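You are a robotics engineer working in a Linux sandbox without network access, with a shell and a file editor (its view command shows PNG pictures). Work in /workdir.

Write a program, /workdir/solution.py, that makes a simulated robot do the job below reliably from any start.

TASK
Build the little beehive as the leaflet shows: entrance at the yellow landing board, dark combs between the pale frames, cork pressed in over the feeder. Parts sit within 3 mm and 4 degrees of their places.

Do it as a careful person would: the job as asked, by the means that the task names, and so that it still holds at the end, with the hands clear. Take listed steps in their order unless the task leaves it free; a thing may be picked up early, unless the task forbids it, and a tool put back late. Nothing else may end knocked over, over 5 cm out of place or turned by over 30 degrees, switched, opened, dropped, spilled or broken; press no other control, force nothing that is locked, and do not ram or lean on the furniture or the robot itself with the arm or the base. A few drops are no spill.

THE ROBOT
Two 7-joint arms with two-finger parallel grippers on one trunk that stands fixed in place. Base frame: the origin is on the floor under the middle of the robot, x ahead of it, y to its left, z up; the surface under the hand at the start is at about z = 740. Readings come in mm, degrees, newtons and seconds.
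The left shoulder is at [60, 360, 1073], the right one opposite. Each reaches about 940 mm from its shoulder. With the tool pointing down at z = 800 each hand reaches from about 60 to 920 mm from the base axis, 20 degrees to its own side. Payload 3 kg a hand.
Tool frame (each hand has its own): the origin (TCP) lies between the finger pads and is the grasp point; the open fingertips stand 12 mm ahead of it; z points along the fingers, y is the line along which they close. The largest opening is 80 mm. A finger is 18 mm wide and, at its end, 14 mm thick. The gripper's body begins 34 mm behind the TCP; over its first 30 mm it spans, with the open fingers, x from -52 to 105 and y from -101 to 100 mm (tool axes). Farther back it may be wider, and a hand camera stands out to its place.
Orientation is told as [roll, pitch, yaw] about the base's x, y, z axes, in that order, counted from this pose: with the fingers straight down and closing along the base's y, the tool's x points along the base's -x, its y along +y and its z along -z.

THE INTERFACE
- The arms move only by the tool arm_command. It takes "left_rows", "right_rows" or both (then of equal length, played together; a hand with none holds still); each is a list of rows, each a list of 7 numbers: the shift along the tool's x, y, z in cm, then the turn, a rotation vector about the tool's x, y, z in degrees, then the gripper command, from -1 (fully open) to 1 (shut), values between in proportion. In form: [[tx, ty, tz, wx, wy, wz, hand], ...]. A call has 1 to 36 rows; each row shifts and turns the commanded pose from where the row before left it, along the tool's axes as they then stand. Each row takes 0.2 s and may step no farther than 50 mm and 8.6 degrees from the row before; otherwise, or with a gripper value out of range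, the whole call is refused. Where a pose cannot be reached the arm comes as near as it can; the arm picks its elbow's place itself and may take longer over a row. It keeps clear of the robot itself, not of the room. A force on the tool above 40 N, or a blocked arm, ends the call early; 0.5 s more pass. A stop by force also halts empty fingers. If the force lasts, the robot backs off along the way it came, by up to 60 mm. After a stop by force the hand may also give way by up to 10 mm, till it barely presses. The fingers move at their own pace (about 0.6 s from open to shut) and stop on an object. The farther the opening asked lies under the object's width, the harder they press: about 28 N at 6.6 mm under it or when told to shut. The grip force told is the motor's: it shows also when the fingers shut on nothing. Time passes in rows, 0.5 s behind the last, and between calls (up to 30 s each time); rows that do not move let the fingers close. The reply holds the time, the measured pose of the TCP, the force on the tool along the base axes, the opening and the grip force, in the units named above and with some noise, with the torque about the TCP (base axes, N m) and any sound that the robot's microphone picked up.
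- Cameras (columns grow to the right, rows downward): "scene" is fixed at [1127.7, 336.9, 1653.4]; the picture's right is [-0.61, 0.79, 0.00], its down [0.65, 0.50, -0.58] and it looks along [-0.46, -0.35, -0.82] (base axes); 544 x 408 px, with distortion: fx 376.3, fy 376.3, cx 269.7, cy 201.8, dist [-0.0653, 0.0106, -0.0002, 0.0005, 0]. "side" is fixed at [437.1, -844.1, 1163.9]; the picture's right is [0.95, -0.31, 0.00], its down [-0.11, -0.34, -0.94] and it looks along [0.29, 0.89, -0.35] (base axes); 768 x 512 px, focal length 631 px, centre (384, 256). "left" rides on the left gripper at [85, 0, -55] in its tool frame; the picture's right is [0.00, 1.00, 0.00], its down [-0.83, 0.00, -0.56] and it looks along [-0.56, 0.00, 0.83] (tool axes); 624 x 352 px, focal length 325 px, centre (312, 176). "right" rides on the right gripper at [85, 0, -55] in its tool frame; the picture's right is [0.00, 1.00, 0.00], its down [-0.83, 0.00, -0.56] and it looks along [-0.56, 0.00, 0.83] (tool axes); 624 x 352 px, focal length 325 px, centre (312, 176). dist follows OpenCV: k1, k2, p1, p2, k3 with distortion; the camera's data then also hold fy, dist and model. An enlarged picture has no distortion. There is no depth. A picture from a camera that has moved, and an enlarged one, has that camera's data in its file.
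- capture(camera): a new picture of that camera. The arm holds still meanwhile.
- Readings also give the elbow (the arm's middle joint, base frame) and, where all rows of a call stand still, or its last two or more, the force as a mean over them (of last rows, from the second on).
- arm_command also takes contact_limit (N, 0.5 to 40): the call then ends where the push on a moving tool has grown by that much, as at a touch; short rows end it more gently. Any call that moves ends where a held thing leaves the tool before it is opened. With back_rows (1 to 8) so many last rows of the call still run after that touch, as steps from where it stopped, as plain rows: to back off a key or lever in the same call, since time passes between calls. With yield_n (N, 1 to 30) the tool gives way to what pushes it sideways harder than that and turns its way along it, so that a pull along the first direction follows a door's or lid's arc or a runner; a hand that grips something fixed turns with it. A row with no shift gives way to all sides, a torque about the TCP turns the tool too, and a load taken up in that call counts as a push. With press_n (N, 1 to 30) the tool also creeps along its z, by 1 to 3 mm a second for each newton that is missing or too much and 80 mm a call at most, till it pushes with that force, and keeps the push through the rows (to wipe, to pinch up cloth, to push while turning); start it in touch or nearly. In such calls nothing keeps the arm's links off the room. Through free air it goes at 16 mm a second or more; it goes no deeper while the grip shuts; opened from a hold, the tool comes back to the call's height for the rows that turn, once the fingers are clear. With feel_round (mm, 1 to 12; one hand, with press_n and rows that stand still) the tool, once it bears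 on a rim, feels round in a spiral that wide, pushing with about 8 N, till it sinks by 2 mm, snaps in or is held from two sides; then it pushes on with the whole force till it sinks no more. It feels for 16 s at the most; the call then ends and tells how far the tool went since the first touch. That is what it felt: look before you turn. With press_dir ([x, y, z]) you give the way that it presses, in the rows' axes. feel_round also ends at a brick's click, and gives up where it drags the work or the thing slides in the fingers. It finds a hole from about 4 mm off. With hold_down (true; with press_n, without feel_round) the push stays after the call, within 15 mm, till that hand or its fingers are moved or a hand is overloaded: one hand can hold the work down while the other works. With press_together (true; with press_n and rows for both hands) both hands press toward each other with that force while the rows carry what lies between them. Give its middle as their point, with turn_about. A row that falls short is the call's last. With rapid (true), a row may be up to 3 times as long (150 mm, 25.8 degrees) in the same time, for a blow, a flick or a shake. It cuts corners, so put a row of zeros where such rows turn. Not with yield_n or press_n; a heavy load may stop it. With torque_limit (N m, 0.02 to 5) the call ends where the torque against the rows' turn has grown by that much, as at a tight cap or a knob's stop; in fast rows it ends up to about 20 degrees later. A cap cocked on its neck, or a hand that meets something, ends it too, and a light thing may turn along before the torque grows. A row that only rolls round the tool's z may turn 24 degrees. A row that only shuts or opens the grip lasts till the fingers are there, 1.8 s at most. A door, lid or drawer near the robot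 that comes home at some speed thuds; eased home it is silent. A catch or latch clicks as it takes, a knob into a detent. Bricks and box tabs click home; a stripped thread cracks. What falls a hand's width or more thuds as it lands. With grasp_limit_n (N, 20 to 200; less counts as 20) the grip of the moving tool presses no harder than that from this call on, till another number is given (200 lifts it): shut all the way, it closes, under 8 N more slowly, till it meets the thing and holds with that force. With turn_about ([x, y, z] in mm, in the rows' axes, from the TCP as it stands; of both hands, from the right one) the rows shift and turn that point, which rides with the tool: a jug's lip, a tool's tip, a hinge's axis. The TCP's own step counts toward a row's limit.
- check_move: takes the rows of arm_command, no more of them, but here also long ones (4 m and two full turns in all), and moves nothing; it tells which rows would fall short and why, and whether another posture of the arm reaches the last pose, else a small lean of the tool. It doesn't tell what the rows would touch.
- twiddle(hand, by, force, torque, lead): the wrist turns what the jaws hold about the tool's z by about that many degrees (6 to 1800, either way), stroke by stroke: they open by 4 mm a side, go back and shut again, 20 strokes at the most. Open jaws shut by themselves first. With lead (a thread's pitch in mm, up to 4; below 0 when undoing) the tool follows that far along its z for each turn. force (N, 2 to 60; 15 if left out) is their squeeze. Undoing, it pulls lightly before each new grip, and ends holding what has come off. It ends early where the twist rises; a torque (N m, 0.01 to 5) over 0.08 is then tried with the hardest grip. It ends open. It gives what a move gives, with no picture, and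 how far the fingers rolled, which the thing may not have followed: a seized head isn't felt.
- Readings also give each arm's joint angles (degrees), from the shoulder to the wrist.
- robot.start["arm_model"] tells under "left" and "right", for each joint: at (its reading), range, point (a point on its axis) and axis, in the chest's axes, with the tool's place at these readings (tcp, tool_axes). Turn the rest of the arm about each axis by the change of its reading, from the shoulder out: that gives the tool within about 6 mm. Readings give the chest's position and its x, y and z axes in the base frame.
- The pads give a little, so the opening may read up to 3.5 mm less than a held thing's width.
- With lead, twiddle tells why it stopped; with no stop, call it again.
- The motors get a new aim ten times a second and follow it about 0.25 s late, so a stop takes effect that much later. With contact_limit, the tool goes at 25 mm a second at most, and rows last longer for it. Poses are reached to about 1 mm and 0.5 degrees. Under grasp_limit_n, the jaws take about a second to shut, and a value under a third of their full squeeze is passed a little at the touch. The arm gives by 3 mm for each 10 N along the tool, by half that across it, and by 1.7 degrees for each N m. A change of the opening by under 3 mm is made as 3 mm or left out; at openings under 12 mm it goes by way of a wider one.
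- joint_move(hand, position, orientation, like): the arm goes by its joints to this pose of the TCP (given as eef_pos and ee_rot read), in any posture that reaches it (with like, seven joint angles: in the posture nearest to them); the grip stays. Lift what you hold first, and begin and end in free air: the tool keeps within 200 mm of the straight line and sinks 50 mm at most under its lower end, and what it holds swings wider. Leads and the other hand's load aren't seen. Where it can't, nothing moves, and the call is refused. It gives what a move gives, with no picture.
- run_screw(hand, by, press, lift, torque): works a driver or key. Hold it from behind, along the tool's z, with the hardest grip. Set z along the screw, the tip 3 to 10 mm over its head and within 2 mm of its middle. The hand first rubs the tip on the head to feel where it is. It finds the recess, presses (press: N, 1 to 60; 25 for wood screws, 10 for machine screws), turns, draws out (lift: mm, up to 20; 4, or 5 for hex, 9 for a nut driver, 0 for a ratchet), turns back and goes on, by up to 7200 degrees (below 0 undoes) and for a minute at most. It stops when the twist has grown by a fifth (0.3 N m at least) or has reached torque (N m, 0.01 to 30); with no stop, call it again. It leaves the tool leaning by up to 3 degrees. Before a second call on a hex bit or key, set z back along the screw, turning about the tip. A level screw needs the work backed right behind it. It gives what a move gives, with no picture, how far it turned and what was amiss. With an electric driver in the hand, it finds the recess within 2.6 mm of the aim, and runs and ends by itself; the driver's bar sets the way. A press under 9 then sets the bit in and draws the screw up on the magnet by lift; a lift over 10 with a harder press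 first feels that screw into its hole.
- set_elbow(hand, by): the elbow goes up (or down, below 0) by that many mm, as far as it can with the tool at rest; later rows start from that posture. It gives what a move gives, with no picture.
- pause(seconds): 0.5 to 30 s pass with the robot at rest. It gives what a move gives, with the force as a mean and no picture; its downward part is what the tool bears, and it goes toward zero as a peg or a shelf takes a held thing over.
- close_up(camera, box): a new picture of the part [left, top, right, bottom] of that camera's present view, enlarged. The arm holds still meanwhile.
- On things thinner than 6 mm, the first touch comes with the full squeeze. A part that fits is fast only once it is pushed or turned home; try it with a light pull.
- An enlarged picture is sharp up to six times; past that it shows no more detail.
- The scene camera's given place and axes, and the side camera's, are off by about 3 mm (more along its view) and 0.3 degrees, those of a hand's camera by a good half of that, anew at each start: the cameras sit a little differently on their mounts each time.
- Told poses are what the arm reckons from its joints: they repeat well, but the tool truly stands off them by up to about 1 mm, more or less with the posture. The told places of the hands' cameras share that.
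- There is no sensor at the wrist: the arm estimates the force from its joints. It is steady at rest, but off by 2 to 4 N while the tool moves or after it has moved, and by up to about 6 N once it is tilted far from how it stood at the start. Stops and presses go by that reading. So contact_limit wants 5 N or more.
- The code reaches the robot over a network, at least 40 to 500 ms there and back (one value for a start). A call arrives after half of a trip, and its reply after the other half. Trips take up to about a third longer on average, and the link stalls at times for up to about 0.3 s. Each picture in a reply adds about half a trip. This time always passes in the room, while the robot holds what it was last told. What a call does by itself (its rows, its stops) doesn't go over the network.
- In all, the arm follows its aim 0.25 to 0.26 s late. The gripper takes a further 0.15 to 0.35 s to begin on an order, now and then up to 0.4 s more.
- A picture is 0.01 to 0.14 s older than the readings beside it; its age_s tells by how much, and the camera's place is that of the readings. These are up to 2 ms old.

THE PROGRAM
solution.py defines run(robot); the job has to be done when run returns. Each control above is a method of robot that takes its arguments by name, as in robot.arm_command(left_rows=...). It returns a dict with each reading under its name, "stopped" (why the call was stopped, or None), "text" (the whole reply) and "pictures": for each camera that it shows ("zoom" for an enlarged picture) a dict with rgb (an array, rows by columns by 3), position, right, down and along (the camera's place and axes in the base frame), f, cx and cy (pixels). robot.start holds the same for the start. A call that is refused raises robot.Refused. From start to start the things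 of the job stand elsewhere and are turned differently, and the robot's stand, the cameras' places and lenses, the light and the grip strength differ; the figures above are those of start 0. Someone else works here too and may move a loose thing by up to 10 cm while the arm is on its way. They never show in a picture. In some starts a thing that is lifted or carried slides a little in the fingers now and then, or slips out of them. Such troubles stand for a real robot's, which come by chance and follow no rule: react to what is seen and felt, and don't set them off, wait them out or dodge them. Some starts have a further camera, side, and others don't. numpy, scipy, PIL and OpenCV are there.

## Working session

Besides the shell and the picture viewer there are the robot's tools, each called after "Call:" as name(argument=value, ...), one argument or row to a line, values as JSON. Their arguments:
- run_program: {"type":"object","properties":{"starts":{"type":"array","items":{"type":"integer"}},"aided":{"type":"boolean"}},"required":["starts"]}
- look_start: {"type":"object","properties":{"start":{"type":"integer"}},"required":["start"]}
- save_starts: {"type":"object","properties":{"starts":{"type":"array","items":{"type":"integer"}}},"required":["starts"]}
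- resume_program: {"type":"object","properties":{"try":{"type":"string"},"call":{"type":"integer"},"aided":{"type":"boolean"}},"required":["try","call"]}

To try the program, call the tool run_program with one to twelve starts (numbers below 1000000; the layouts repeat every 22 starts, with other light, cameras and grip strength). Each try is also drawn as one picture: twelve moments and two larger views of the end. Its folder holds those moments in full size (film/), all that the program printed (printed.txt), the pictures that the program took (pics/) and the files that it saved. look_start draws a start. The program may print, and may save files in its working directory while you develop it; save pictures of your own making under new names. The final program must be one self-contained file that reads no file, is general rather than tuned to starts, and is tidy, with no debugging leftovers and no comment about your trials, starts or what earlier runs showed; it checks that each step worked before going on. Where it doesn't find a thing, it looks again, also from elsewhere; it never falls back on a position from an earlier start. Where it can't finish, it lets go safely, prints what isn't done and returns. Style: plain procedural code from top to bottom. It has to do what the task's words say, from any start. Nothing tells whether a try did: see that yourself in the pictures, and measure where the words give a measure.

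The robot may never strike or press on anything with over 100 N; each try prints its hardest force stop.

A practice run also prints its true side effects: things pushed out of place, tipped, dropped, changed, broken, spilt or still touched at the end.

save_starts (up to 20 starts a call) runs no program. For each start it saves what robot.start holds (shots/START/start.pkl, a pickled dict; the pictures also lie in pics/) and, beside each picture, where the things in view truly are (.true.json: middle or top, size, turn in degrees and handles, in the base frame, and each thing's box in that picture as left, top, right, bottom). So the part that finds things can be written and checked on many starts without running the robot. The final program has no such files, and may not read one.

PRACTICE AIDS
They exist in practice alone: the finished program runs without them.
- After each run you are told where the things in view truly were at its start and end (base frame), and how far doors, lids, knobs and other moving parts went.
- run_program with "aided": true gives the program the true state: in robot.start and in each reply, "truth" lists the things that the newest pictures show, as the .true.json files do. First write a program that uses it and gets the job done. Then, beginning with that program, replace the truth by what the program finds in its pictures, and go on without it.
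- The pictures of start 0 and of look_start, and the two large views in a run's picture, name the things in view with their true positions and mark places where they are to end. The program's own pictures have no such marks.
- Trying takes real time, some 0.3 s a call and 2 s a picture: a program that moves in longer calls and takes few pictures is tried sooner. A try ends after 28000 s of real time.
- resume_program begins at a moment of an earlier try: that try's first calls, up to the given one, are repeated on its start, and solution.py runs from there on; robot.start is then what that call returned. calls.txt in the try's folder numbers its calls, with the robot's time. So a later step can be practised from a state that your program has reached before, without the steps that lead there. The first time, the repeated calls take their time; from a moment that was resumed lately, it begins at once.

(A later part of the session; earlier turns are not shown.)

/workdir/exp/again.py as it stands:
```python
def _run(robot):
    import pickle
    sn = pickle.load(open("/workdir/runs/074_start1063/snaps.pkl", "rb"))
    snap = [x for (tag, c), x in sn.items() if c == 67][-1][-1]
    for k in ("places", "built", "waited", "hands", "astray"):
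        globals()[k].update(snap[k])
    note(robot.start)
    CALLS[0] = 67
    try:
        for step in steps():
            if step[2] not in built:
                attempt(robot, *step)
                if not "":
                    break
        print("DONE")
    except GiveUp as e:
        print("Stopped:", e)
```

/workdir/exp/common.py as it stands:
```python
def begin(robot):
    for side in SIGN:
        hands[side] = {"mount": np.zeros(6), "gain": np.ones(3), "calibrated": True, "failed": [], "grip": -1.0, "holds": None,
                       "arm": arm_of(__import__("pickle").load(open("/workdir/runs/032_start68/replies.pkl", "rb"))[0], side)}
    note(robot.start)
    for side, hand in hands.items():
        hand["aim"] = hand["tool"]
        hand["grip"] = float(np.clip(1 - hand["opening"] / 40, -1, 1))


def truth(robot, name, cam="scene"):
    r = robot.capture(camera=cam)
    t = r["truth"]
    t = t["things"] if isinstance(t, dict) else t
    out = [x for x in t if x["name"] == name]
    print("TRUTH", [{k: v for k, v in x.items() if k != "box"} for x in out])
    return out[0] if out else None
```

```bash
cd /workdir && for s in 1072 1075 1077 1079; do echo "== $s"; grep -n -E "PLAN|Setback|Stopped|RECOVER|STEP" runs/076_start$s/printed.txt | cut -c1-200; done; sed -n '/PLAN/,$p' runs/076_start1077/printed.txt | cut -c1-220 | head -40
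```

```text
== 1072
27:#18 STEP cover
41:#30 STEP floor
46:Setback: the floor is not where it was
51:Setback: the floor is not where it was
75:#64 STEP long wall 2
85:PLAN 0 face -1 cross False [37. 46. 22.  0.  0. -0.]
91:Stopped: the left arm did not get into its posture
96:Setback: the left arm did not get into its posture
== 1075
27:#18 STEP cover
41:#30 STEP floor
64:#56 STEP long wall 1
74:PLAN 0 face 1 cross False [ 35. -46.  22.   0.   0.   0.]
80:Stopped: the left arm did not get into its posture
== 1077
27:#18 STEP cover
41:#30 STEP floor
64:#56 STEP long wall 1
74:PLAN 0 face 1 cross False [-37. -46.  22.   0.   0.  -0.]
80:Stopped: the left arm did not get into its posture
== 1079
27:#18 STEP cover
41:#30 STEP floor
64:#56 STEP long wall 2
74:PLAN 0 face -1 cross False [-6. 46. 22.  0.  0. -0.]
80:Stopped: the left arm did not get into its posture
PLAN 0 face 1 cross False [-37. -46.  22.   0.   0.  -0.]
  #65 t223.0 l n32 [685.7  82.3 979.4 -12.4   0.1 -78.9] err [ 34.3   3.6 -22.3  -1.5  -4.8 -20.7] F [ 1.1  0.3 -3.4] w 16.0 
  #66 t225.0 l n6 [ 685.6   82.2 1090.   -12.4    0.1  -78.9] err [-0.1 -0.1  0.  -0.   0.  -0. ] F [ 0.3 -2.5 -3.9] w 16.0 
#67 refused
  #68 t227.3 l n33 [ 673.    66.  1060.6  -15.8    1.7  -84.8] err [ 16.    6.4  28.7   2.   -2.3 -15.3] F [2.4 6.9 1.6] w 16.0 
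#68 joints [-14.6  74.9  98.1  60.7 -67.6 114.6 -31.9] [ 23.15  37.16   4.23  59.76   1.41  96.57 -73.36]
Stopped: the left arm did not get into its posture
  #69 t228.9 l n1 [ 673.7   65.4 1085.4  -15.1    2.2  -84.8] err [-0.8  1.9  4.2 -0.7  0.5 -0.1] F [ 4.6  6.9 -9.7] w 16.0 
  #70 t232.6 l n0 [ 753.3  649.3 1090.     0.    -0.2    0. ] err [-0.1  0.1  0.   0.  -0.2  0. ] F [ 1.5 -2.2 -4.3] w 16.0 
#70 joints [-21.3  41.8  -2.5  54.    1.8  84.  -23.3] [-21.1   42.01  -2.8   53.65   1.87  84.37 -23.37]
#71 reach every row is in reach
  #72 t234.5 l n6 [ 754.9  650.2 1010.3    0.    -0.2    0. ] err [ 0.1  0.2 -0.3  0.  -0.2  0. ] F [ 0.2 -0.5 -2.6] w 16.0 
  #73 t237.6 l n12 [755.2 649.8 864.8   0.   -0.2   0. ] err [-0.2 -0.2  0.2  0.  -0.2  0. ] F [ 0.9  0.4 -2. ] w 16.0 
  #74 t239.6 l n7 [755.2 649.8 831.2   0.   -0.2   0. ] err [-0.2 -0.2 -0.2  0.  -0.2  0. ] F [ 1.2 -0.3 -1.7] w 16.0 
  #75 t241.9 l n12 [755.3 649.9 824.6   0.   -0.1   0. ] err [-0.3 -0.1 -9.6  0.  -0.1  0. ] F [ 0.   0.7 -2.2] w 16.0 stopped in row 8 (left hand): the force on the tool changed by as much as was as
  #76 t243.1 l n3 [755.4 649.8 824.6   0.   -0.2   0. ] err [-0.1 -0.1  0.3  0.  -0.1  0. ] F [ 0.4  0.9 -3. ] w 16.0 
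  #77 t244.3 l n1 [754.3 650.1 824.7   0.   -0.2   0. ] err [ 1.   0.2  0.2  0.  -0.1  0. ] F [ 0.5  0.5 -2.5] w 32.0 
  #78 t245.6 l n3 [755.1 649.9 854.3   0.   -0.2   0. ] err [ 0.1  0.   0.6  0.  -0.1  0. ] F [ 1.  -2.  -1.5] w 32.0 
  #79 t246.8 l n3 [755.1 649.8 879.6   0.   -0.2   0. ] err [ 0.1 -0.1  0.3  0.  -0.1  0. ] F [ 1.5  0.4 -2.8] w 32.0  heard: thud
  #80 t251.4 l n20 [ 469.6  520.4 1129.9    0.2    0.2    0. ] err [ 0.4  0.4  0.1 -0.2  0.2  0. ] F [ 0.8  0.2 -1.9] w 32.0  heard: thud, thud
  #81 t256.0 r n20 [ 470.2 -519.4 1129.7    0.1    0.     0.2] err [-0.2  0.6  0.3 -0.1  0.  -0.2] F [ 0.2 -0.3 -0.5] w 80.0 
Not fitted: long wall 1, long wall 2, entrance wall, vent wall, feeder, comb 1, comb 2, pale frame 1, pale frame 2, cover, cork, roof
                                                                                                                                                                                                                            
```

```bash
cd /workdir && cat src/2_shapes.py src/5_find.py src/9_dev.py
```

```text
# ---------------------------------------------------------------- the parts' shapes

WOOD = (125, 105, 82)       # the table's red, green and blue; the parts' colours are given for the same light
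BLUE, YELLOW, GREEN, ORANGE = (114, 154, 170), (210, 174, 66), (94, 118, 93), (183, 132, 77)
PALE, WHITE, TAN, CORK = (225, 195, 141), (244, 241, 230), (168, 148, 107), (191, 149, 96)
BROWN, LEMON, SHADED_BLUE, BEECH = (123, 82, 57), (238, 210, 97), (83, 114, 128), (185, 140, 85)
WAX, HONEY, GREY, STRAW = (190, 160, 68), (128, 82, 44), (70, 70, 67), (211, 178, 87)
LIGHTS = np.array([(1.08, 1.08, 1.1), (0.83, 0.81, 0.79), (0.64, 0.6, 0.57), (0.47, 0.43, 0.39)])     # from bright to shaded


def prism(outline, low, high, axis=2):
    """An outline drawn out along an axis: its edges (top, bottom, sides) and bounding planes."""
    rings = np.zeros((2, len(outline), 3))
    rings[:, :, [k for k in range(3) if k != axis]] = outline
    rings[:, :, axis] = [[low], [high]]
    after = np.roll(rings, -1, axis=1)
    way = np.eye(3)[axis]
    normals = np.cross(after[0] - rings[0], way)
    normals /= norm(normals, axis=1, keepdims=True)
    normals *= np.sign(((rings[0] - rings[0].mean(0)) * normals).sum(1))[:, None]
    planes = np.r_[np.c_[normals, (normals * rings[0]).sum(1)], [[*way, high], [*-way, -low]]]
    return {"top": np.stack([rings[1], after[1]], 1), "bottom": np.stack([rings[0], after[0]], 1),
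            "sides": np.stack([rings[0], rings[1]], 1), "planes": planes}


def box(x, y, z):
    return prism([(x[0], y[0]), (x[1], y[0]), (x[1], y[1]), (x[0], y[1])], min(z), max(z))


def both(half):
    return -half, half


def ring(radius, x=0.0, sides=20):
    angles = np.arange(sides) * 2 * np.pi / sides
    return np.c_[x + radius * np.cos(angles), radius * np.sin(angles)]


def all_edges(pieces):
    return [piece[kind] for piece in pieces for kind in ("top", "bottom", "sides")]


def spots(colour, xs, ys, zs):
    return [(point, colour) for point in grid(xs, ys, zs)]


def painted(colour, *solids):
    return [{**solid, "colour": colour} for solid in solids]


def shape(edges, solids, coloured):
    """Points along the edges with their directions, the convex solids, and spots of known colour that show from above."""
    points, ways = [], []
    for a, b in np.concatenate(edges):
        count = max(1, round(0.8 * norm(b - a) ** 0.72))
        points += [a + (b - a) * (k + 0.5) / count for k in range(count)]
        ways += [(b - a) / norm(b - a)] * count
    corners = [solid["sides"].reshape(-1, 3) for solid in solids]
    return {"points": np.array(points), "ways": np.array(ways), "corners": corners,
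            "solids": [solid["planes"] for solid in solids], "paints": np.array([solid["colour"] for solid in solids]),
            "bounds": np.array([np.concatenate(corners).min(0), np.concatenate(corners).max(0)]),
            "spots": np.array([spot for spot, _ in coloured]), "colours": np.array([colour for _, colour in coloured])}


def floor_shape():
    """Origin under the middle of the box, x away from the landing board."""
    solids = painted(ORANGE, box(both(107), both(77), (9.5, 19))) + painted(YELLOW, box((-145, -107), both(45), (10.5, 18.5)))
    edges = all_edges(solids)
    post = np.array([(0, 0), (24, 0), (24, 5.9), (18, 5.9), (18, 16.1), (24, 16.1),
                     (24, 24), (16.1, 24), (16.1, 18), (5.9, 18), (5.9, 24), (0, 24)])
    cores = np.array([[(0, 18), (0, 18)], [(0, 24), (0, 5.9)], [(0, 5.9), (0, 24)], [(16.1, 24), (16.1, 24)]])
    for sx, sy in grid((-1, 1), (-1, 1)):
        outline = prism(((107, 77) - post) * (sx, sy), 19, 125)
        edges += [outline["top"], outline["sides"]]
        solids += painted(ORANGE, *(box(sx * (107 - x), sy * (77 - y), (0, 125)) for x, y in cores))
    return shape(edges, solids, spots(YELLOW, [-126], [0, -32, 32], [18.5])
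                 + spots(ORANGE, [-98, 98], [-68, 68], [125]) + spots(ORANGE, [-70, 0, 70], [-50, 50], [19]))


def long_wall_shape():
    """Origin in the middle of the top edge, as for all walls and frames; the rail is on the +y side."""
    solids = painted(BLUE, box(both(88.5), both(4.5), (-105, 0))) + painted(TAN, box(both(81.6), (4.5, 11.5), (-31, -19)))
    for k in range(6):
        a, b = max(-81.6, (k - 3) * 32 + 8.7), min(81.6, (k - 2) * 32 - 8.7)
        solids += painted(TAN, prism([(a, -19), (b, -19), (b, -12), (b - 3, -9), (a + 3, -9), (a, -12)], 4.5, 11.5, 1))
    return shape(all_edges(solids), solids, spots(BLUE, [0, -82, -55, -28, 28, 55, 82], [0], [0])
                 + spots(TAN, [-48, -16, 16, 48], [8.5], [-9]) + spots(SHADED_BLUE, [-64, -22, 22, 64], [-4.5], [-22]))


def entrance_wall_shape():
    outline = [(-58.5, 0), (58.5, 0), (58.5, -105), (22, -105), (22, -96), (-22, -96), (-22, -105), (-58.5, -105)]
    legs = [box((22 * s, 58.5 * s), both(4.5), (-105, -96)) for s in (-1, 1)]
    solids = painted(YELLOW, box(both(58.5), both(4.5), (-96, 0)), *legs)
    return shape(all_edges([prism(outline, -4.5, 4.5, 1)]), solids, spots(YELLOW, [0, -53, -35, -18, 18, 35, 53], [0], [0]))


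def vent_wall_shape():
    wall = painted(BLUE, box(both(58.5), both(4.5), (-105, 0)))
    grille = [prism([(-x, -46 - z), (x, -46 - z), (x, z - 46), (-x, z - 46)], -4.55, 4.55, 1) for x, z in ((30, 18), (27, 15))]
    return shape(all_edges(wall) + [piece[face] for piece in grille for face in ("top", "bottom")],
                 wall + painted(GREY, grille[0]), spots(BLUE, [0, -53, -35, -18, 18, 35, 53], [0], [0]))


def frame_shape(label, filling, half_depth):
    bars = painted(PALE, box(both(60.5), both(8), (-10, 0)), box((44, 50), both(7.8), (-89, -10)),
                   box((-50, -44), both(7.8), (-89, -10)), box(both(44), both(7.8), (-89, -83)))
    mark = painted(label, box(both(20), both(6), (-1, 0.05)))
    return shape(all_edges(bars) + [mark[0]["top"]], bars + mark + painted(filling, box(both(44), both(half_depth), (-83, -10))),
                 spots(label, [0, -14, -7, 7, 14], [0], [0]) + spots(PALE, [-54, -40, -27, 27, 40, 54], [0], [0]))


def feeder_shape():
    solids = painted(WHITE, box((20, 60.5), both(8), (-10, 0)), box((-60.5, -20), both(8), (-10, 0)),
                     box(both(49.5), both(12), (-89, -10)),
                     box(both(24), (8, 11.6), (-10, 0)), box(both(24), (-11.6, -8), (-10, 0)))
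    return shape(all_edges(solids), solids, spots(WHITE, [40, 54, 27, -27, -40, -54], [0], [0]))


def cover_shape():
    """Origin under the middle, x toward the hole."""
    plate, plug, hole = box(both(107), both(77), (6, 12)), box(both(82), both(60), (0, 6)), prism(ring(9.5, 64), -0.05, 12.05)
    neck, knob, crown = prism(ring(9), 12, 21), prism(ring(13), 21, 32), prism(ring(11), 32, 34)
    return shape(all_edges([plate]) + [knob["top"], knob["bottom"], hole["top"]],
                 painted(PALE, plate, plug) + painted(BROWN, neck, knob, crown) + painted(GREY, hole),
                 spots(BROWN, [0], [0], [34]) + spots(PALE, [-98, -35, 35, 98], [-68, 68], [12])
                 + spots(PALE, [-64], [0, -4, 4], [12]))


def cork_shape():
    head, shaft = prism(ring(15), 12.3, 24), prism(ring(9), 0, 12.3)
    return shape([head["top"], head["bottom"], shaft["bottom"]], painted(CORK, head, shaft),
                 spots(CORK, [0, -8, 8], [0, -8, 8], [25]))


def roof_shape():
    """Origin under the middle, level with the skirt's lower edge, x along the ridge."""
    solids = painted(ORANGE, box(both(123.5), both(8), (63, 81)),
                     prism([(-86.2, 0), (86.2, 0), (86.2, 35.5), (0, 61), (-86.2, 35.5)], -116.4, 116.4, 0))
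    solids += painted(GREEN, *(prism([(0, 64.8), (s * 95, 36.9), (s * 95, 33), (0, 61)], -124, 124, 0) for s in (-1, 1)))
    return shape(all_edges(solids), solids,
                 spots(ORANGE, [0, -112, 112], [0], [81]) + spots(GREEN, [-112, 0, 112], [-84, 84], [40]))


def stand_shape(width, length):
    solids = painted(BEECH, box(both(width / 2), both(length / 2), (0, 27)))
    return shape(all_edges(solids), solids, [])


def table_shape():
    """In the base frame."""
    solids = (painted(STRAW, box(TABLE_X, TABLE_Y, (TABLE - 30, TABLE - 0.1)))
              + painted(WOOD, box(np.add(TABLE_X, (35, -35)), np.add(TABLE_Y, (35, -35)), (TABLE - 1, TABLE))))
    return shape(all_edges(solids), solids, [])


SHAPES = {"floor": floor_shape(), "long wall": long_wall_shape(), "entrance wall": entrance_wall_shape(),
          "vent wall": vent_wall_shape(), "feeder": feeder_shape(), "comb": frame_shape(BROWN, HONEY, 6),
          "pale frame": frame_shape(LEMON, WAX, 2), "cover": cover_shape(), "cork": cork_shape(),
          "roof": roof_shape(), "wall stand": stand_shape(110, 200), "frame stand": stand_shape(80, 244), "table": table_shape()}
STANDS = ["wall stand", "frame stand"]

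# How high over the table each part's origin is while the part waits (walls and frames in their stands).
WAITING = {"floor": 0, "cover": 0, "cork": 0, "roof": 0, "long wall": 115, "entrance wall": 115,
           "vent wall": 115, "feeder": 99, "comb": 99, "pale frame": 99}


def kind(name):
    return name.rstrip("12 ")


def shape_of(name):
    return SHAPES[kind(name)]


def hidden(points, eye, solids):
    """Which of the points lie in or behind one of the solids, seen from the eye."""
    covered = np.zeros(len(points), bool)
    for planes in solids:
        out_point = points @ planes[:, :3].T - planes[:, 3] + 0.15
        out_eye = planes[:, :3] @ eye - planes[:, 3] + 0.15
        cut = out_point / np.where(out_point == out_eye, 1e-9, out_point - out_eye)
        enter = np.where(out_point > 0, np.where(out_eye > 0, 2, cut), 0).max(1)
        leave = np.where((out_point <= 0) & (out_eye > 0), cut, 1).min(1)
        covered |= enter < leave
    return covered


def first_hits(starts, ways, solids):
    """For rays: how far each goes till it meets one of the solids, which that is, and its normal there."""
    lengths, which, normals = np.full(len(ways), np.inf), np.zeros(len(ways), int), np.zeros((len(ways), 3))
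    for k, planes in enumerate(solids):
        closing = -ways @ planes[:, :3].T
        cuts = (starts @ planes[:, :3].T - planes[:, 3]) / np.where(closing == 0, 1e-9, closing)
        entries = np.where(closing >= 0, cuts, -np.inf)
        enter, leave = entries.max(1), np.where(closing < 0, cuts, np.inf).min(1)
        hit = (0 < enter) & (enter < np.minimum(leave, lengths))
        lengths[hit], which[hit], normals[hit] = enter[hit], k, planes[entries[hit].argmax(1), :3]
    return lengths, which, normals


def skin_of(model, dice, count=240):
    """Evenly spread points of a part's surface, their normals, and the solids that they lie on."""
    aims, ways = dice.uniform(*model["bounds"], (9000, 3)), Rotation.random(9000, dice).apply((1, 0, 0))
    lengths, which, normals = first_hits(aims - 400 * ways, ways, model["solids"])
    hit = lengths < np.inf
    points = aims[hit] + (lengths[hit, None] - 400) * ways[hit]
    traits = np.c_[points, 0.1 * np.ptp(model["bounds"], axis=0).max() * normals[hit]]
    chosen, distances = [], np.full(len(points), np.inf)
    for _ in range(count):
        chosen.append(distances.argmax())
        distances = np.minimum(distances, norm(traits - traits[chosen[-1]], axis=1))
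    return points[chosen], normals[hit][chosen], which[hit][chosen]


def hand_solids(opening):
    """Fingers, gripper and wrist, in the tool's axes."""
    half = opening / 2 + 0.5
    fingers = [box(both(x), (s * half, s * (half + y)), z) for s in (-1, 1)
               for x, y, z in ((10, 14.5, (-9, 13)), (12, 28, (-36, -9)))]
    return [solid["planes"] for solid in fingers + [box(both(32), both(103), (-115, -34)), box(both(48), both(48), (-340, -115))]]


CAMERA_SOLIDS = [box((68, 106), both(18), (-88, -50))["planes"], box((30, 80), both(8), (-112, -66))["planes"]]


# ---------------------------------------------------------------- finding the parts

LONG_WALLS = ["long wall 1", "long wall 2"]
WALLS = LONG_WALLS + ["entrance wall", "vent wall"]
FRAMES = ["feeder", "comb 1", "comb 2", "pale frame 1", "pale frame 2"]
PARTS = [*WALLS, *FRAMES, "cover", "cork", "roof"]
SURE = 0.5      # share of matched edges at which a part counts as seen
waited = {}     # part -> where it stood when it was last taken


def doubt_of(name):
    return IN_STAND if WAITING[kind(name)] else ON_TABLE


def middle(name):
    return apply(places[name], shape_of(name)["bounds"].mean(0))


def level(name):
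    """Sets a waiting part's noted pose upright, at its waiting height."""
    places[name] = pose((*places[name][:2, 3], TABLE + WAITING[kind(name)]), yaw=heading(places[name]))


def find(name, views, near=None, least=SURE):
    """Searches pictures for a waiting part and notes its place."""
    T, merit = search(name, views, doubt_of(name), near)
    trace("find", name, T, merit)
    if merit > least:
        places[name] = T
    return merit > least


def survey(robot, side, names):
    """Looks over the hand's side of the table, from one place after another, till it has found the parts."""
    missing = list(names)
    for x, y, yaw in ((690, 190, 0), (720, 50, -20), (700, 350, -80), (700, 100, -100),
                      (700, 480, 0), (820, 250, -40), (640, 200, 60)):
        views = []
        for aside in both(60):
            travel(robot, side, viewpoint(side, (x, (y + aside) * SIGN[side], TABLE + 70), 470, yaw * SIGN[side], 21))
            views.append(look(robot, side))
        missing = [name for name in missing if not find(name, views)]
        if not missing:
            return
    raise GiveUp("not found: " + ", ".join(missing))


def note_stand(stand, names):
    """The stand lies under the row of parts that it holds."""
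    centre = np.mean([places[name][:2, 3] for name in names], axis=0)
    places[stand] = pose((*centre, TABLE), yaw=heading(places[names[0]]))


def confirm(name, view, known=False):
    """Fits a waiting part near its noted place. Tells whether it is there: by its edges alone, if it is known by now."""
    level(name)
    nudges = grid(np.arange(-24, 24.1, 1.5), np.arange(-8, 8.1), [0], [0], [0], np.arange(-4, 4.1))
    T, _ = track(name, places[name], [view], doubt_of(name), places[name] @ twist(nudges))
    T, merit = either_way(name, T, [view], doubt_of(name))
    trace("confirm", name, T, merit, places[name])
    there = merit > SURE or (known and edge_share(name, T, [view]) > 0.8)
    if there:
        places[name] = T
    return there


def look_for(robot, side, name):
    """Looks from several sides for a waiting part that has left its noted place."""
    for yaw in (0, -90, 50):
        travel(robot, side, viewpoint(side, (*middle(name)[:2], TABLE + 60), 420, yaw * SIGN[side], 15))
        if find(name, [look(robot, side)], places[name], 0.65):
            return
    astray.add(name)
    raise Setback(f"the {name} does not stand near its place")


def see_again(robot, side, name):
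    """Checks that a waiting part is where it was; if not, finds it anew. Tells whether it was there."""
    view, was = look(robot, side), places[name]
    if confirm(name, view):
        return apart(was, places[name])[0] < 8
    if not find(name, [view], was):
        look_for(robot, side, name)
    return False


def calibrate(robot, side, name, yaws):
    """Finds how the camera sits on the hand, from views of one part from several sides."""
    for _ in range(3):
        views = []
        for k, yaw in enumerate(yaws):
            travel(robot, side, viewpoint(side, middle(name), (300, 350)[k % 2], yaw * SIGN[side], (22, 36)[k % 2]))
            views.append(look(robot, side))
        if not confirm(name, views[-1]) and not find(name, views, places[name]):
            survey(robot, side, [name])
            continue
        level(name)
        T, = fit_together(views, [(name, places[name], ON_TABLE, places[name])], (10, 8, 6, 4, 3, 2, 2, 1.5),
                          {side: MOUNT_DOUBT})
        shares = [edge_share(name, T, [view]) for view in views]
        trace("calibrate", side, name, T, views[0]["offset"], shares)
        if min(shares) > SURE:
            places[name] = T
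            hands[side].update(mount=views[0]["offset"], calibrated=True)
            return
    raise GiveUp(f"there is no steady view of the {name}")


def move_hive(T):
    places["floor"] = T
    for name, seat in built.items():
        places[name] = T @ seat


def in_hive(name):
    return inv(places["floor"]) @ places[name]


def see_hive(view):
    """Measures where the hive stands. Tells whether it is near its noted place."""
    level("floor")
    nudges = grid(np.arange(-15, 16, 1.0), np.arange(-15, 16, 1.0), [0], [0], [0], np.arange(-6, 7, 1))
    T, share = track("floor", places["floor"], [view], HIVE, places["floor"] @ twist(nudges))
    trace("hive", view["side"], T, share)
    move_hive(T if share > SURE else places["floor"])
    return share > SURE


def find_hive(view):
    """Searches widely for a hive that has been moved. Tells whether it was found."""
    was = places["floor"]
    turned = [best_match("floor", [view], was, was @ twist(grid(*[np.arange(-120, 121, 3)] * 2, [0], [0], [0], [yaw])))
              for yaw in range(-30, 31, 2)]
    move_hive(best_match("floor", [view], was, np.array(turned)))
    found = see_hive(view)
    if not found:
        move_hive(was)
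    return found


def off_seat(name, seat):
    """How far the part's farthest corner is from its place. Height counts most, as only a seated part goes right down."""
    corners = grid(*shape_of(name)["bounds"].T) * ((0, 0, 1) if name == "cork" else 1)
    if name in WALLS + FRAMES:
        corners = corners[corners[:, 2] == corners[:, 2].max()]
    return norm((apply(in_hive(name), corners) - apply(seat, corners)) * (0.6, 0.6, 1), axis=1).max()


def nearer_hand(side, point):
    """The hand that suits a point of the table: the given one, unless the point lies on the other's side."""
    return OTHER[side] if point[1] * SIGN[side] < -60 and hands[OTHER[side]]["calibrated"] else side


def check_neighbours(name, views, target):
    """Looks whether the waiting parts near a fallen one are where they were. Tells whether one has gone astray."""
    was = len(astray)
    for other in [other for other in PARTS if other != name and other not in [*built, *astray]]:
        if norm(middle(other)[:2] - target) < 150:
            T, share = fit(other, places[other], views, doubt_of(other), (5, 4, 3, 2, 1.5))
            if share < 0.55:
                waited[other] = places[other]
                T, share = search_loose(other, views, middle(other)[:2], [T])
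                astray.add(other)
            trace("neighbour", other, T, share, other in astray)
            places[other] = T if share > SURE else shift(z=-TABLE) @ places[other]
    return len(astray) > was


def locate(robot, side, name, seats=()):
    """Finds a part wherever and however it lies, first near its noted place. Gives the hand that suits it; the other stands back.

    What may be the part is looked at again, enlarged and from other sides.
    """
    guesses = [places[name], waited.get(name, places[name]), *(places["floor"] @ seat for seat in seats[:2])]
    bounds = shape_of(name)["bounds"]
    last = np.clip(middle(name)[:2], (600, -600), (900, 600))
    further = sorted(grid([650, 880], [-500, -170, 170, 500]), key=lambda target: norm(target - last))
    looks, best = [(target, None) for target in [last, *further]], (0.4, None)
    while looks:
        target, corners = looks.pop(0)
        side = nearer_hand(side, target)
        stand_back(robot, OTHER[side])
        hands[side]["grip"], views = -1.0, []
        for yaw, slant in ((-130, 28), (-50, 14), (35, 36)) if corners is None else ((50, 20), (-30, 40), (-110, 36)):
            travel(robot, side, viewpoint(side, (*target, TABLE + 40), 400, yaw * SIGN[side], slant))
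            views.append(look(robot, side) if corners is None else look_closely(robot, side, corners))
        if corners is None and norm(target - places["floor"][:2, 3]) < 200:
            see_hive(views[1]) or find_hive(views[1])
        T, merit = search_loose(name, views, target, guesses)
        places[name] = T
        if corners is None and check_neighbours(name, views, target):
            T, merit = search_loose(name, views, target, [T, *guesses])
        trace("locate", name, T, merit, views)
        found, better = apply(T, bounds.mean(0))[:2], merit > best[0] + 0.02
        if merit > best[0]:
            best, guesses = (merit, T), [T, *guesses]
        if merit > (0.78 if corners is None else 0.62) and norm(found - target) < 120:
            break
        if better:
            looks.insert(0, (found, apply(T, grid(*(bounds + [[-25], [25]]).T))))
    if best[0] < (0.72 if name == "cork" else 0.58):
        raise GiveUp(f"the {name} is not to be found")
    places[name] = best[1]
    side = nearer_hand(side, middle(name))
    stand_back(robot, OTHER[side])
    return side


CALLS = [0]
HOOK = [None]
INJECT = {}     # dev only: part -> number of carried rows after which the fingers are opened, to practise recovery
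SNAPS = {}


def trace(tag, *args):
    def show(a):
        if isinstance(a, np.ndarray) and a.shape == (4, 4):
            return str(np.r_[a[:3, 3], Rotation.from_matrix(a[:3, :3]).as_euler("xyz", degrees=True)].round(1))
        if isinstance(a, list) and a and isinstance(a[0], dict):
            return ""
        if isinstance(a, (np.ndarray, list)):
            return str(np.round(a, 2))
        return f"{a:.2f}" if isinstance(a, (float, np.floating)) else str(a)
    import warnings
    warnings.simplefilter("ignore")
    np.set_printoptions(suppress=True, linewidth=200)
    if tag == "follow":
        side, reply, n = args
        h = hands[side]
        sound = [l for l in reply["text"].split("\n") if any(k in l for k in ("sound", "heard", "thud", "click", "microphone"))]
        print(f"  #{CALLS[0]} t{reply['time']} {side[0]} n{n}", show(h["tool"] @ DOWN), "err", untwist(inv(h["aim"]) @ h["tool"]).round(1),
              "F", h["force"], "w", h["opening"], (reply["stopped"] or "")[:80], *sound)
    else:
        print(f"#{CALLS[0]}", tag, *map(show, args))
    if tag == "locate":
        import copy
        SNAPS[("locate", CALLS[0])] = (args[0], args[1], args[2], snapshot())
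    if HOOK[0]:
        HOOK[0](tag, args)


def snapshot():
    import copy
    return copy.deepcopy({"places": places, "hands": hands, "built": built, "astray": astray, "waited": waited})


_recover, _attempt = recover, attempt


def recover(robot, side, name, seats):
    print(f"#{CALLS[0]} RECOVER {name}")
    SNAPS[("recover", CALLS[0])] = (side, name, seats, snapshot())
    return _recover(robot, side, name, seats)


def attempt(robot, step, side, name, seats=()):
    print(f"#{CALLS[0]} STEP {name}")
    SNAPS[("step", CALLS[0])] = (side, name, seats, snapshot())
    return _attempt(robot, step, side, name, seats)


class Counted:
    def __init__(self, robot):
        self.robot, self.log = robot, []

    def raw(self, name, kw):
        try:
            r = getattr(self.robot, name)(**kw)
        except self.robot.Refused as e:
            self.log.append((name, {"refused": str(e), "pictures": {}}))
            CALLS[0] += 1
            raise
        CALLS[0] += 1
        self.log.append((name, {**r, "pictures": {k: {q: v for q, v in p.items() if q != "rgb"} for k, p in r.get("pictures", {}).items()}}))
        return r

    def __getattr__(self, name):
        if name in ("start", "Refused"):
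            return getattr(self.robot, name)

        def call(**kw):
            for side, hand in hands.items():
                rows = kw.get(side + "_rows")
                if name == "arm_command" and rows and hand["holds"] in INJECT:
                    left = INJECT[hand["holds"]]
                    INJECT[hand["holds"]] -= len(rows)
                    if left < len(rows):
                        del INJECT[hand["holds"]]
                        rows = (rows + [[0.0] * 7] * 4)[:min(left + 4, 36)]
                        rows = [r[:6] + [1.0 if k < left else 1 - (hand["opening"] + 24) / 40] for k, r in enumerate(rows)]
                        print(f"#{CALLS[0]} INJECT {hand['holds']}")
                        self.raw(name, {side + "_rows": rows})
                        return {**self.raw(name, {side + "_rows": [[0.0] * 6 + [1.0]]}), "stopped": "injected"}
            return self.raw(name, kw)
        return call


_run = run


def run(robot):
    import pickle
    counted = Counted(robot)
    try:
        _run(counted)
    except Exception:
        import traceback
        print(traceback.format_exc())
    print(" " * 2400)
    if not getattr(robot, "__dict__", {}).get("replay"):
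        pickle.dump(({k: v for k, v in robot.start.items() if k != "pictures"}, counted.log), open("replies.pkl", "wb"))
        pickle.dump(SNAPS, open("snaps.pkl", "wb"))
```

```bash
cd /workdir && ls runs/076_start1073 runs/076_start1073/pics | head -80; sed -n '/PLAN/,$p' runs/076_start1073/printed.txt | cut -c1-200 | grep -v '^  #' | head -50; cat tin.py; cat again.sh; cat mkexp.sh
```

```text
runs/076_start1073:
calls.txt
film
film.png
pics
printed.txt
replies.pkl
snaps.pkl
solution.py

runs/076_start1073/pics:
000_left.json
000_left.png
000_right.json
000_right.png
000_scene.json
000_scene.png
000_side.json
000_side.png
004_right.json
004_right.png
006_right.json
006_right.png
010_left.json
010_left.png
013_left.json
013_left.png
016_left.json
016_left.png
018_left.json
018_left.png
021_left.json
021_left.png
023_left.json
023_left.png
027_left.json
027_left.png
029_left.json
029_left.png
042_left.json
042_left.png
044_left.json
044_left.png
053_left.json
053_left.png
056_left.json
056_left.png
058_left.json
058_left.png
061_left.json
061_left.png
065_right.json
065_right.png
068_right.json
068_right.png
070_right.json
070_right.png
073_right.json
073_right.png
077_left.json
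077_left.png
079_left.json
079_left.png
086_left.json
086_left.png
087_zoom.json
087_zoom.png
089_left.json
089_left.png
090_zoom.json
090_zoom.png
099_left.json
099_left.png
100_zoom.json
100_zoom.png
105_left.json
105_left.png
107_zoom.json
107_zoom.png
109_left.json
PLAN 1 face -1 cross False [  -9.  -46.   22.   -0.   -0. -180.]
#97 STEP long wall 1
#97 RECOVER long wall 1
#105 hive left [650.3 -18.6 739.8  -0.    0.  -99.8] 0.72
#105 option [645.   -6.8 863.6  13.9   3.7  79.9] 0.00 0.00 0.21 0.01 0.00
#105 option [826.9 277.4 857.8   4.6   1.6  74.2] 0.00 -0.08 0.11 0.00 0.00
#105 option [729.8 -30.1 864.6  -0.2  -0.4  80.7] 0.00 -0.16 0.22 0.00 0.00
#105 option [707.6 -18.6 765.   89.1   0.1  83. ] 0.82 0.13 0.28 0.00 8.77
#105 option [707.6 -18.6 765.   89.1   0.1  83. ] 0.82 0.13 0.28 0.00 8.77
#105 option [603.6  -5.5 764.3 -90.3   0.3  82.9] 0.87 0.09 0.24 0.36 1.14
#105 option [707.8 -18.4 764.9 -89.6  -0.3 -97.1] 0.87 0.08 0.25 0.33 1.24
#105 option [603.7  -5.5 764.4 -90.2   0.3  82.9] 0.88 0.09 0.24 0.35 1.22
#105 option [707.5 -18.6 765.   89.2   0.1  83. ] 0.83 0.13 0.28 0.00 8.78
#105 option [704.1 -18.1 760.3 105.   -0.4  83.2] 0.59 0.11 0.26 0.05 3.26
#105 option [597.8  -9.7 757.8 -96.6  -0.5  86.7] 0.41 0.10 0.23 0.38 0.24
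#105 option [707.9 -18.4 764.8 -89.8  -0.3 -97.1] 0.87 0.08 0.25 0.34 1.21
#105 option [595.6  -6.5 754.5 100.7  -2.2 -95.9] 0.39 0.06 0.24 0.05 0.79
#105 option [583.9  -3.2 763.6  84.7  -2.4 -98.5] 0.47 0.08 0.22 0.13 0.99
#105 option [603.7  -5.4 764.6  90.1  -0.2 -97.1] 0.47 0.06 0.27 0.00 1.38
#105 option [601.6   6.3 795.9 -61.2   8.1  78.5] 0.40 0.07 0.20 0.05 0.92
#105 option [581.2  -3.9 774.5  81.2   1.1 -96.3] 0.42 0.08 0.22 0.15 0.70
#105 option [707.6 -18.6 765.   89.1   0.1  83. ] 0.82 0.13 0.28 0.00 8.77
#105 option [707.6 -18.6 765.   89.1   0.1  83. ] 0.82 0.13 0.28 0.00 8.77
#105 option [707.6 -18.6 765.   89.2   0.1  83. ] 0.82 0.13 0.28 0.00 8.71
#105 option [707.6 -18.6 765.   89.1   0.1  83. ] 0.82 0.13 0.28 0.00 8.79
#105 option [707.7 -18.6 765.   89.2   0.1  82.9] 0.82 0.13 0.28 0.00 8.58
#105 option [707.7 -18.6 765.   89.2   0.1  82.9] 0.83 0.13 0.28 0.00 8.60
#105 option [603.3  -5.7 751.5 -90.   -0.   83. ] 0.00 0.10 0.21 0.16 0.00
#105 option [712.  -18.2 763.6  90.3  -0.7  84.3] 0.32 0.09 0.28 0.00 0.93
#105 option [707.5 -18.5 751.5 -90.    0.  -97. ] 0.00 0.09 0.21 0.16 0.00
#105 option [603.7  -5.5 764.3 -90.3   0.3  82.9] 0.88 0.09 0.24 0.36 1.17
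#105 option [603.7  -5.4 764.5  90.1  -0.3 -97.1] 0.47 0.06 0.27 0.00 1.40
#105 option [707.9 -18.4 764.9 -89.7  -0.3 -97.1] 0.88 0.08 0.25 0.34 1.23
#105 option [ 600.4    3.5  765.6   92.8   -4.1 -103.4] 0.35 0.05 0.26 0.02 0.59
#105 option [603.7  -5.5 764.4  90.2  -0.3 -97.1] 0.47 0.06 0.27 0.00 1.40
#105 option [603.7  -5.5 764.5  90.1  -0.3 -97.1] 0.47 0.06 0.27 0.00 1.41
#105 option [707.5 -18.5 744.5  90.   -0.   83. ] 0.00 0.01 0.04 0.36 0.00
#105 option [603.3  -5.7 744.5  90.    0.  -97. ] 0.00 -0.01 0.03 0.36 0.00
#105 option [707.6 -18.6 765.   89.1   0.1  83. ] 0.82 0.13 0.28 0.00 8.77
#105 option [707.6 -18.6 765.   89.1   0.1  83. ] 0.82 0.13 0.28 0.00 8.77
#105 option [707.6 -18.6 765.   89.2   0.1  83. ] 0.82 0.13 0.28 0.00 8.79
#105 option [707.6 -18.6 765.   89.1   0.1  83. ] 0.82 0.13 0.28 0.00 8.77
#105 option [707.6 -18.5 765.   89.2   0.1  83. ] 0.83 0.13 0.28 0.00 8.80
#105 option [707.6 -18.6 765.   89.1   0.1  83. ] 0.82 0.13 0.28 0.00 8.79
#105 option [707.8 -18.6 765.   89.2   0.   83. ] 0.82 0.13 0.28 0.00 8.62
#105 option [603.3  -5.7 751.5 -90.   -0.   83. ] 0.00 0.10 0.21 0.16 0.00
#105 option [707.5 -18.5 751.5 -90.    0.  -97. ] 0.00 0.09 0.21 0.16 0.00
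#105 option [603.7  -5.5 764.3 -90.3   0.3  82.9] 0.88 0.09 0.24 0.36 1.17
#105 option [603.7  -5.5 764.5  90.1  -0.3 -97.1] 0.47 0.06 0.27 0.00 1.40
#105 option [597.2  -4.5 762.   93.2   0.9 -97.4] 0.33 0.07 0.25 0.02 0.69
import pickle, sys, time, numpy as np, solution as S
from solution import *
np.set_printoptions(suppress=True, precision=1, linewidth=160)
sn = pickle.load(open("runs/074_start1063/snaps.pkl", "rb"))
name, T, merit, snap = [x for (tag, c), x in sn.items() if tag == "locate"][-1]
for k in ("places", "built", "waited", "hands", "astray"):
    getattr(S, k).update(snap[k])
inhive = S.in_hive(name)
yaw, length = way_out(name)
was = places["floor"]
goal = square() + np.clip(heading(was) + wrap(180 - yaw) - square(), -75, 75)
t = time.time()
end, merit, way, room = max(drags(np.arange(615, 690, 10), [goal], [name]), key=lambda drag: drag[1] - drag[0][0])
print(end, merit, room, time.time() - t)
move_hive(way[-1]); places[name] = way[-1] @ inhive
yaw, length = way_out(name)
print(makeshift("left", name))
T, w = plan_nudge("left", name, [yaw]); print(untwist(inv(places["floor"]) @ T @ DOWN), w)
for out in (20, 35, 50, 75):
    S.places[name] = S.places["floor"] @ S.shift(-out) @ inhive
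    way = makeshift("left", name)
#!/bin/sh
# again.sh RUN CALL [all] : goes on from the snapshot at that call
cat > exp/again.py <<F
def _run(robot):
    import pickle
    sn = pickle.load(open("/workdir/runs/$1/snaps.pkl", "rb"))
    snap = [x for (tag, c), x in sn.items() if c == $2][-1][-1]
    for k in ("places", "built", "waited", "hands", "astray"):
        globals()[k].update(snap[k])
    note(robot.start)
    CALLS[0] = $2
    try:
        for step in steps():
            if step[2] not in built:
                attempt(robot, *step)
                if not "$3":
                    break
        print("DONE")
    except GiveUp as e:
        print("Stopped:", e)
F
sh mkexp.sh again
#!/bin/sh
cat src/[1-9]*.py exp/common.py exp/$1.py > solution.py
```

```bash
cd /workdir && ls runs/076_start1073/pics | tail -30 | grep png; ls runs/076_start1073/film; cat tile.py; sed -n '/PLAN/,$p' runs/076_start1073/printed.txt | cut -c1-200 | grep -v 'option' | tail -50
```

```text
099_left.png
100_zoom.png
105_left.png
107_zoom.png
109_left.png
111_left.png
125_left.png
127_left.png
130_left.png
141_left.png
143_left.png
145_left.png
156_left.png
158_left.png
160_left.png
00_0s.png
01_43s.png
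02_93s.png
03_107s.png
04_147s.png
05_176s.png
06_206s.png
07_247s.png
08_289s.png
09_326s.png
10_422s.png
11_484s.png
import sys,cv2,numpy as np,glob
# tile.py RUN out cols scale id...
run,out,cols,scale=sys.argv[1],sys.argv[2],int(sys.argv[3]),float(sys.argv[4])
ims=[]
for i in sys.argv[5:]:
    f=sorted(glob.glob(f'runs/{run}/pics/{int(i):03d}_*.png'))[0]
    im=cv2.imread(f); im=cv2.resize(im,(int(624*scale),int(352*scale)),interpolation=cv2.INTER_CUBIC)
    cv2.putText(im,f.split('/')[-1][:-4],(5,16),0,0.5,(0,0,255),1); ims.append(im)
while len(ims)%cols: ims.append(np.zeros_like(ims[0]))
cv2.imwrite(f'v/{out}.png',np.vstack([np.hstack(ims[k:k+cols]) for k in range(0,len(ims),cols)]))
  #102 t321.0 l n18 [ 616.2   10.8 1099.7    0.2   10.8  -49.9] err [ 0.   0.  -0.5 -0.2 -0.2 -0.1] F [1.4 0.3 0.4] w 79.8 
  #104 t326.4 l n20 [ 515.6  -86.8 1067.9    0.   -11.2   35.1] err [-0.2  0.1 -0.4 -0.  -0.2 -0.1] F [ 0.  -0.2  0.1] w 79.8 
#105 hive left [650.3 -18.6 739.8  -0.    0.  -99.8] 0.72
#105 locate long wall 1 [707.6 -18.5 765.   89.2   0.1  83. ] 0.83 
#105 proper inf [  0.    3.5 -20.  180.    0.  180. ] [0. 0. 0. 0. 0. 0.] 16.00 0.00
#105 makeshift 300
#105 way out [  73.52   82.96  120.   1332.52  172.96   40.     62.48  262.96  100.   2078.48  352.96   55.  ]
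#105 push out [ 675.   10.  740.    0.    0. -165.] 100.00
  #106 t363.2 l n25 [ 585.1   -7.7 1009.1    0.1   -0.2  -99.8] err [-0.4 -0.2  0.2 -0.1 -0.2 -0. ] F [ 1.5 -0.3  0.3] w 34.9 
  #107 t369.7 l n20 [584.6  -7.1 869.7   0.1  -0.2 -99.8] err [ 0.1 -0.7 -0.4 -0.1 -0.2 -0. ] F [-0.4  0.2 -0.7] w 34.9 
  #108 t371.0 l n1 [584.7  -7.1 869.9   0.2  -0.2 -99.8] err [ 0.1 -0.6 -0.6 -0.2 -0.2 -0. ] F [-0.1  0.2 -0.6] w 8.4 
  #109 t375.8 l n20 [ 657.9   73.6  869.9    0.     0.  -164.8] err [-0.1  0.1 -0.4 -0.  -0.  -0.2] F [-0.3  0.8  0. ] w 8.4 
  #110 t377.1 l n1 [ 657.9   73.5  869.9    0.     0.  -164.8] err [-0.1  0.2 -0.4 -0.  -0.  -0.2] F [ 0.  -1.1 -0.6] w 35.4 
  #111 t379.4 l n8 [ 657.6   73.7  920.     0.     0.  -164.7] err [-0.3 -0.  -0.5 -0.  -0.  -0.3] F [ 1.1 -0.6  0. ] w 35.4 
  #112 t381.7 l n8 [ 657.2   73.7  980.3    0.     0.  -164.7] err [-0.7 -0.1 -0.3 -0.  -0.  -0.3] F [ 0.1 -0.8 -1.2] w 35.4 
  #113 t385.5 l n11 [ 746.4   84.  1084.4    0.1   -3.  -130.1] err [-0.3 -0.4 -0.2 -0.1 -0.   0.1] F [ 0.5  0.1 -0.4] w 79.6 
  #115 t390.2 l n18 [ 668.6   25.2 1098.9   -0.1   11.2  -50.1] err [-0.  -0.2  0.3  0.1  0.2  0.1] F [ 1.9 -0.6 -0.5] w 79.6 
  #117 t395.4 l n20 [ 568.3  -72.9 1068.    -0.2  -11.    35.3] err [ 0.  -0.4 -0.5  0.1 -0.  -0.3] F [ 0.6 -0.3 -1.1] w 79.6 
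#118 hive left [ 676.8   10.2  739.8   -0.     0.  -164. ] 0.84
#118 locate long wall 1 [701.6 -41.8 764.7  89.5  -0.1  18.8] 0.84 
#118 proper inf [  0.    3.5 -20.  180.    0.  180. ] [0. 0. 0. 0. 0. 0.] 16.00 0.00
#118 makeshift 300
#118 way out [ 105.6    18.81  120.   1004.6   108.81   40.   1250.4   198.81  100.   1566.4   288.81   55.  ]
#118 push out [675.   0. 740.   0.   0. -15.] 120.00
  #119 t422.3 l n33 [ 658.7   73.3 1009.6   -0.1    0.  -164. ] err [ 0.1  0.3 -0.3  0.1 -0.  -0. ] F [1.9 0.6 0.3] w 35.2 
  #120 t428.8 l n20 [ 658.8   73.2  869.7   -0.1    0.  -164. ] err [ 0.1  0.5 -0.4  0.1 -0.  -0. ] F [0.7 0.6 0. ] w 35.2 
  #121 t430.1 l n1 [ 658.9   73.2  869.6   -0.1    0.  -164. ] err [ 0.2  0.5 -0.3  0.1 -0.  -0. ] F [1.1 0.4 0. ] w 8.4 
  #122 t436.1 l n26 [657.4 -64.4 870.1   0.1   0.2 -15.3] err [ 0.3 -0.8 -0.6 -0.1  0.2  0.3] F [ 0.8 -2.  -0.1] w 8.4 
  #123 t437.4 l n1 [658.3 -64.5 869.6   0.1   0.3 -15.3] err [-0.6 -0.6 -0.1 -0.1  0.3  0.3] F [ 0.2 -0.6 -0.1] w 35.4 
  #124 t439.7 l n8 [658.3 -64.  919.2   0.1   0.2 -15.3] err [-0.4 -0.1  0.3 -0.1  0.2  0.3] F [ 0.4 -0.4  0.5] w 35.4 
  #125 t442.0 l n8 [658.  -64.3 979.9   0.1   0.2 -15.3] err [-0.2 -0.5  0.1 -0.1  0.2  0.3] F [ 0.5 -1.3  0.2] w 35.4 
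  #126 t447.8 l n21 [ 733.    80.7 1084.     0.2   -3.  -130.1] err [-0.3  0.9  0.2 -0.2 -0.   0.1] F [ 0.2  0.7 -0.5] w 79.8 
  #128 t452.5 l n18 [ 654.7   22.1 1099.2    0.1   11.4  -50.1] err [-0.7 -0.3 -0.2 -0.1  0.4  0.1] F [ 1.1 -0.5  0.4] w 79.8 
  #130 t457.7 l n20 [ 553.6  -75.7 1067.3   -0.1  -11.1   35.1] err [ 0.7 -0.5  0.1  0.1 -0.1 -0.1] F [0.8 0.6 1.1] w 79.8 
#131 hive left [677.1  -1.3 739.8   0.    0.  -15.9] 0.86
#131 locate long wall 1 [683.2  55.6 764.5  89.3   0.2 166.8] 0.84 
#131 proper inf [  0.    3.5 -20.  180.    0.  180. ] [0. 0. 0. 0. 0. 0.] 16.00 0.00
#131 makeshift 300
#131 way out [  31.6   166.79  120.   1327.4   256.79   40.    103.4   346.79   95.   2023.6   436.79   55.  ]
#131 push out [665.  10. 740.   0.   0. -15.] 120.00
#131 nudges inf
#131 nudges inf
#131 nudges inf
#131 nudges inf
#131 nudges inf
#131 nudges inf
Stopped: the long wall 1 cannot be got out of the hive
  #132 t484.1 l n21 [ 470.3  520.3 1130.8   -0.1    0.1    0.2] err [-0.3  0.3 -0.8  0.1  0.1 -0.2] F [ 0.3 -0.3  0. ] w 79.8 
Not fitted: long wall 1, entrance wall, vent wall, feeder, comb 1, comb 2, pale frame 1, pale frame 2, cover, cork, roof
                                                                                                                                                                                                        
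```

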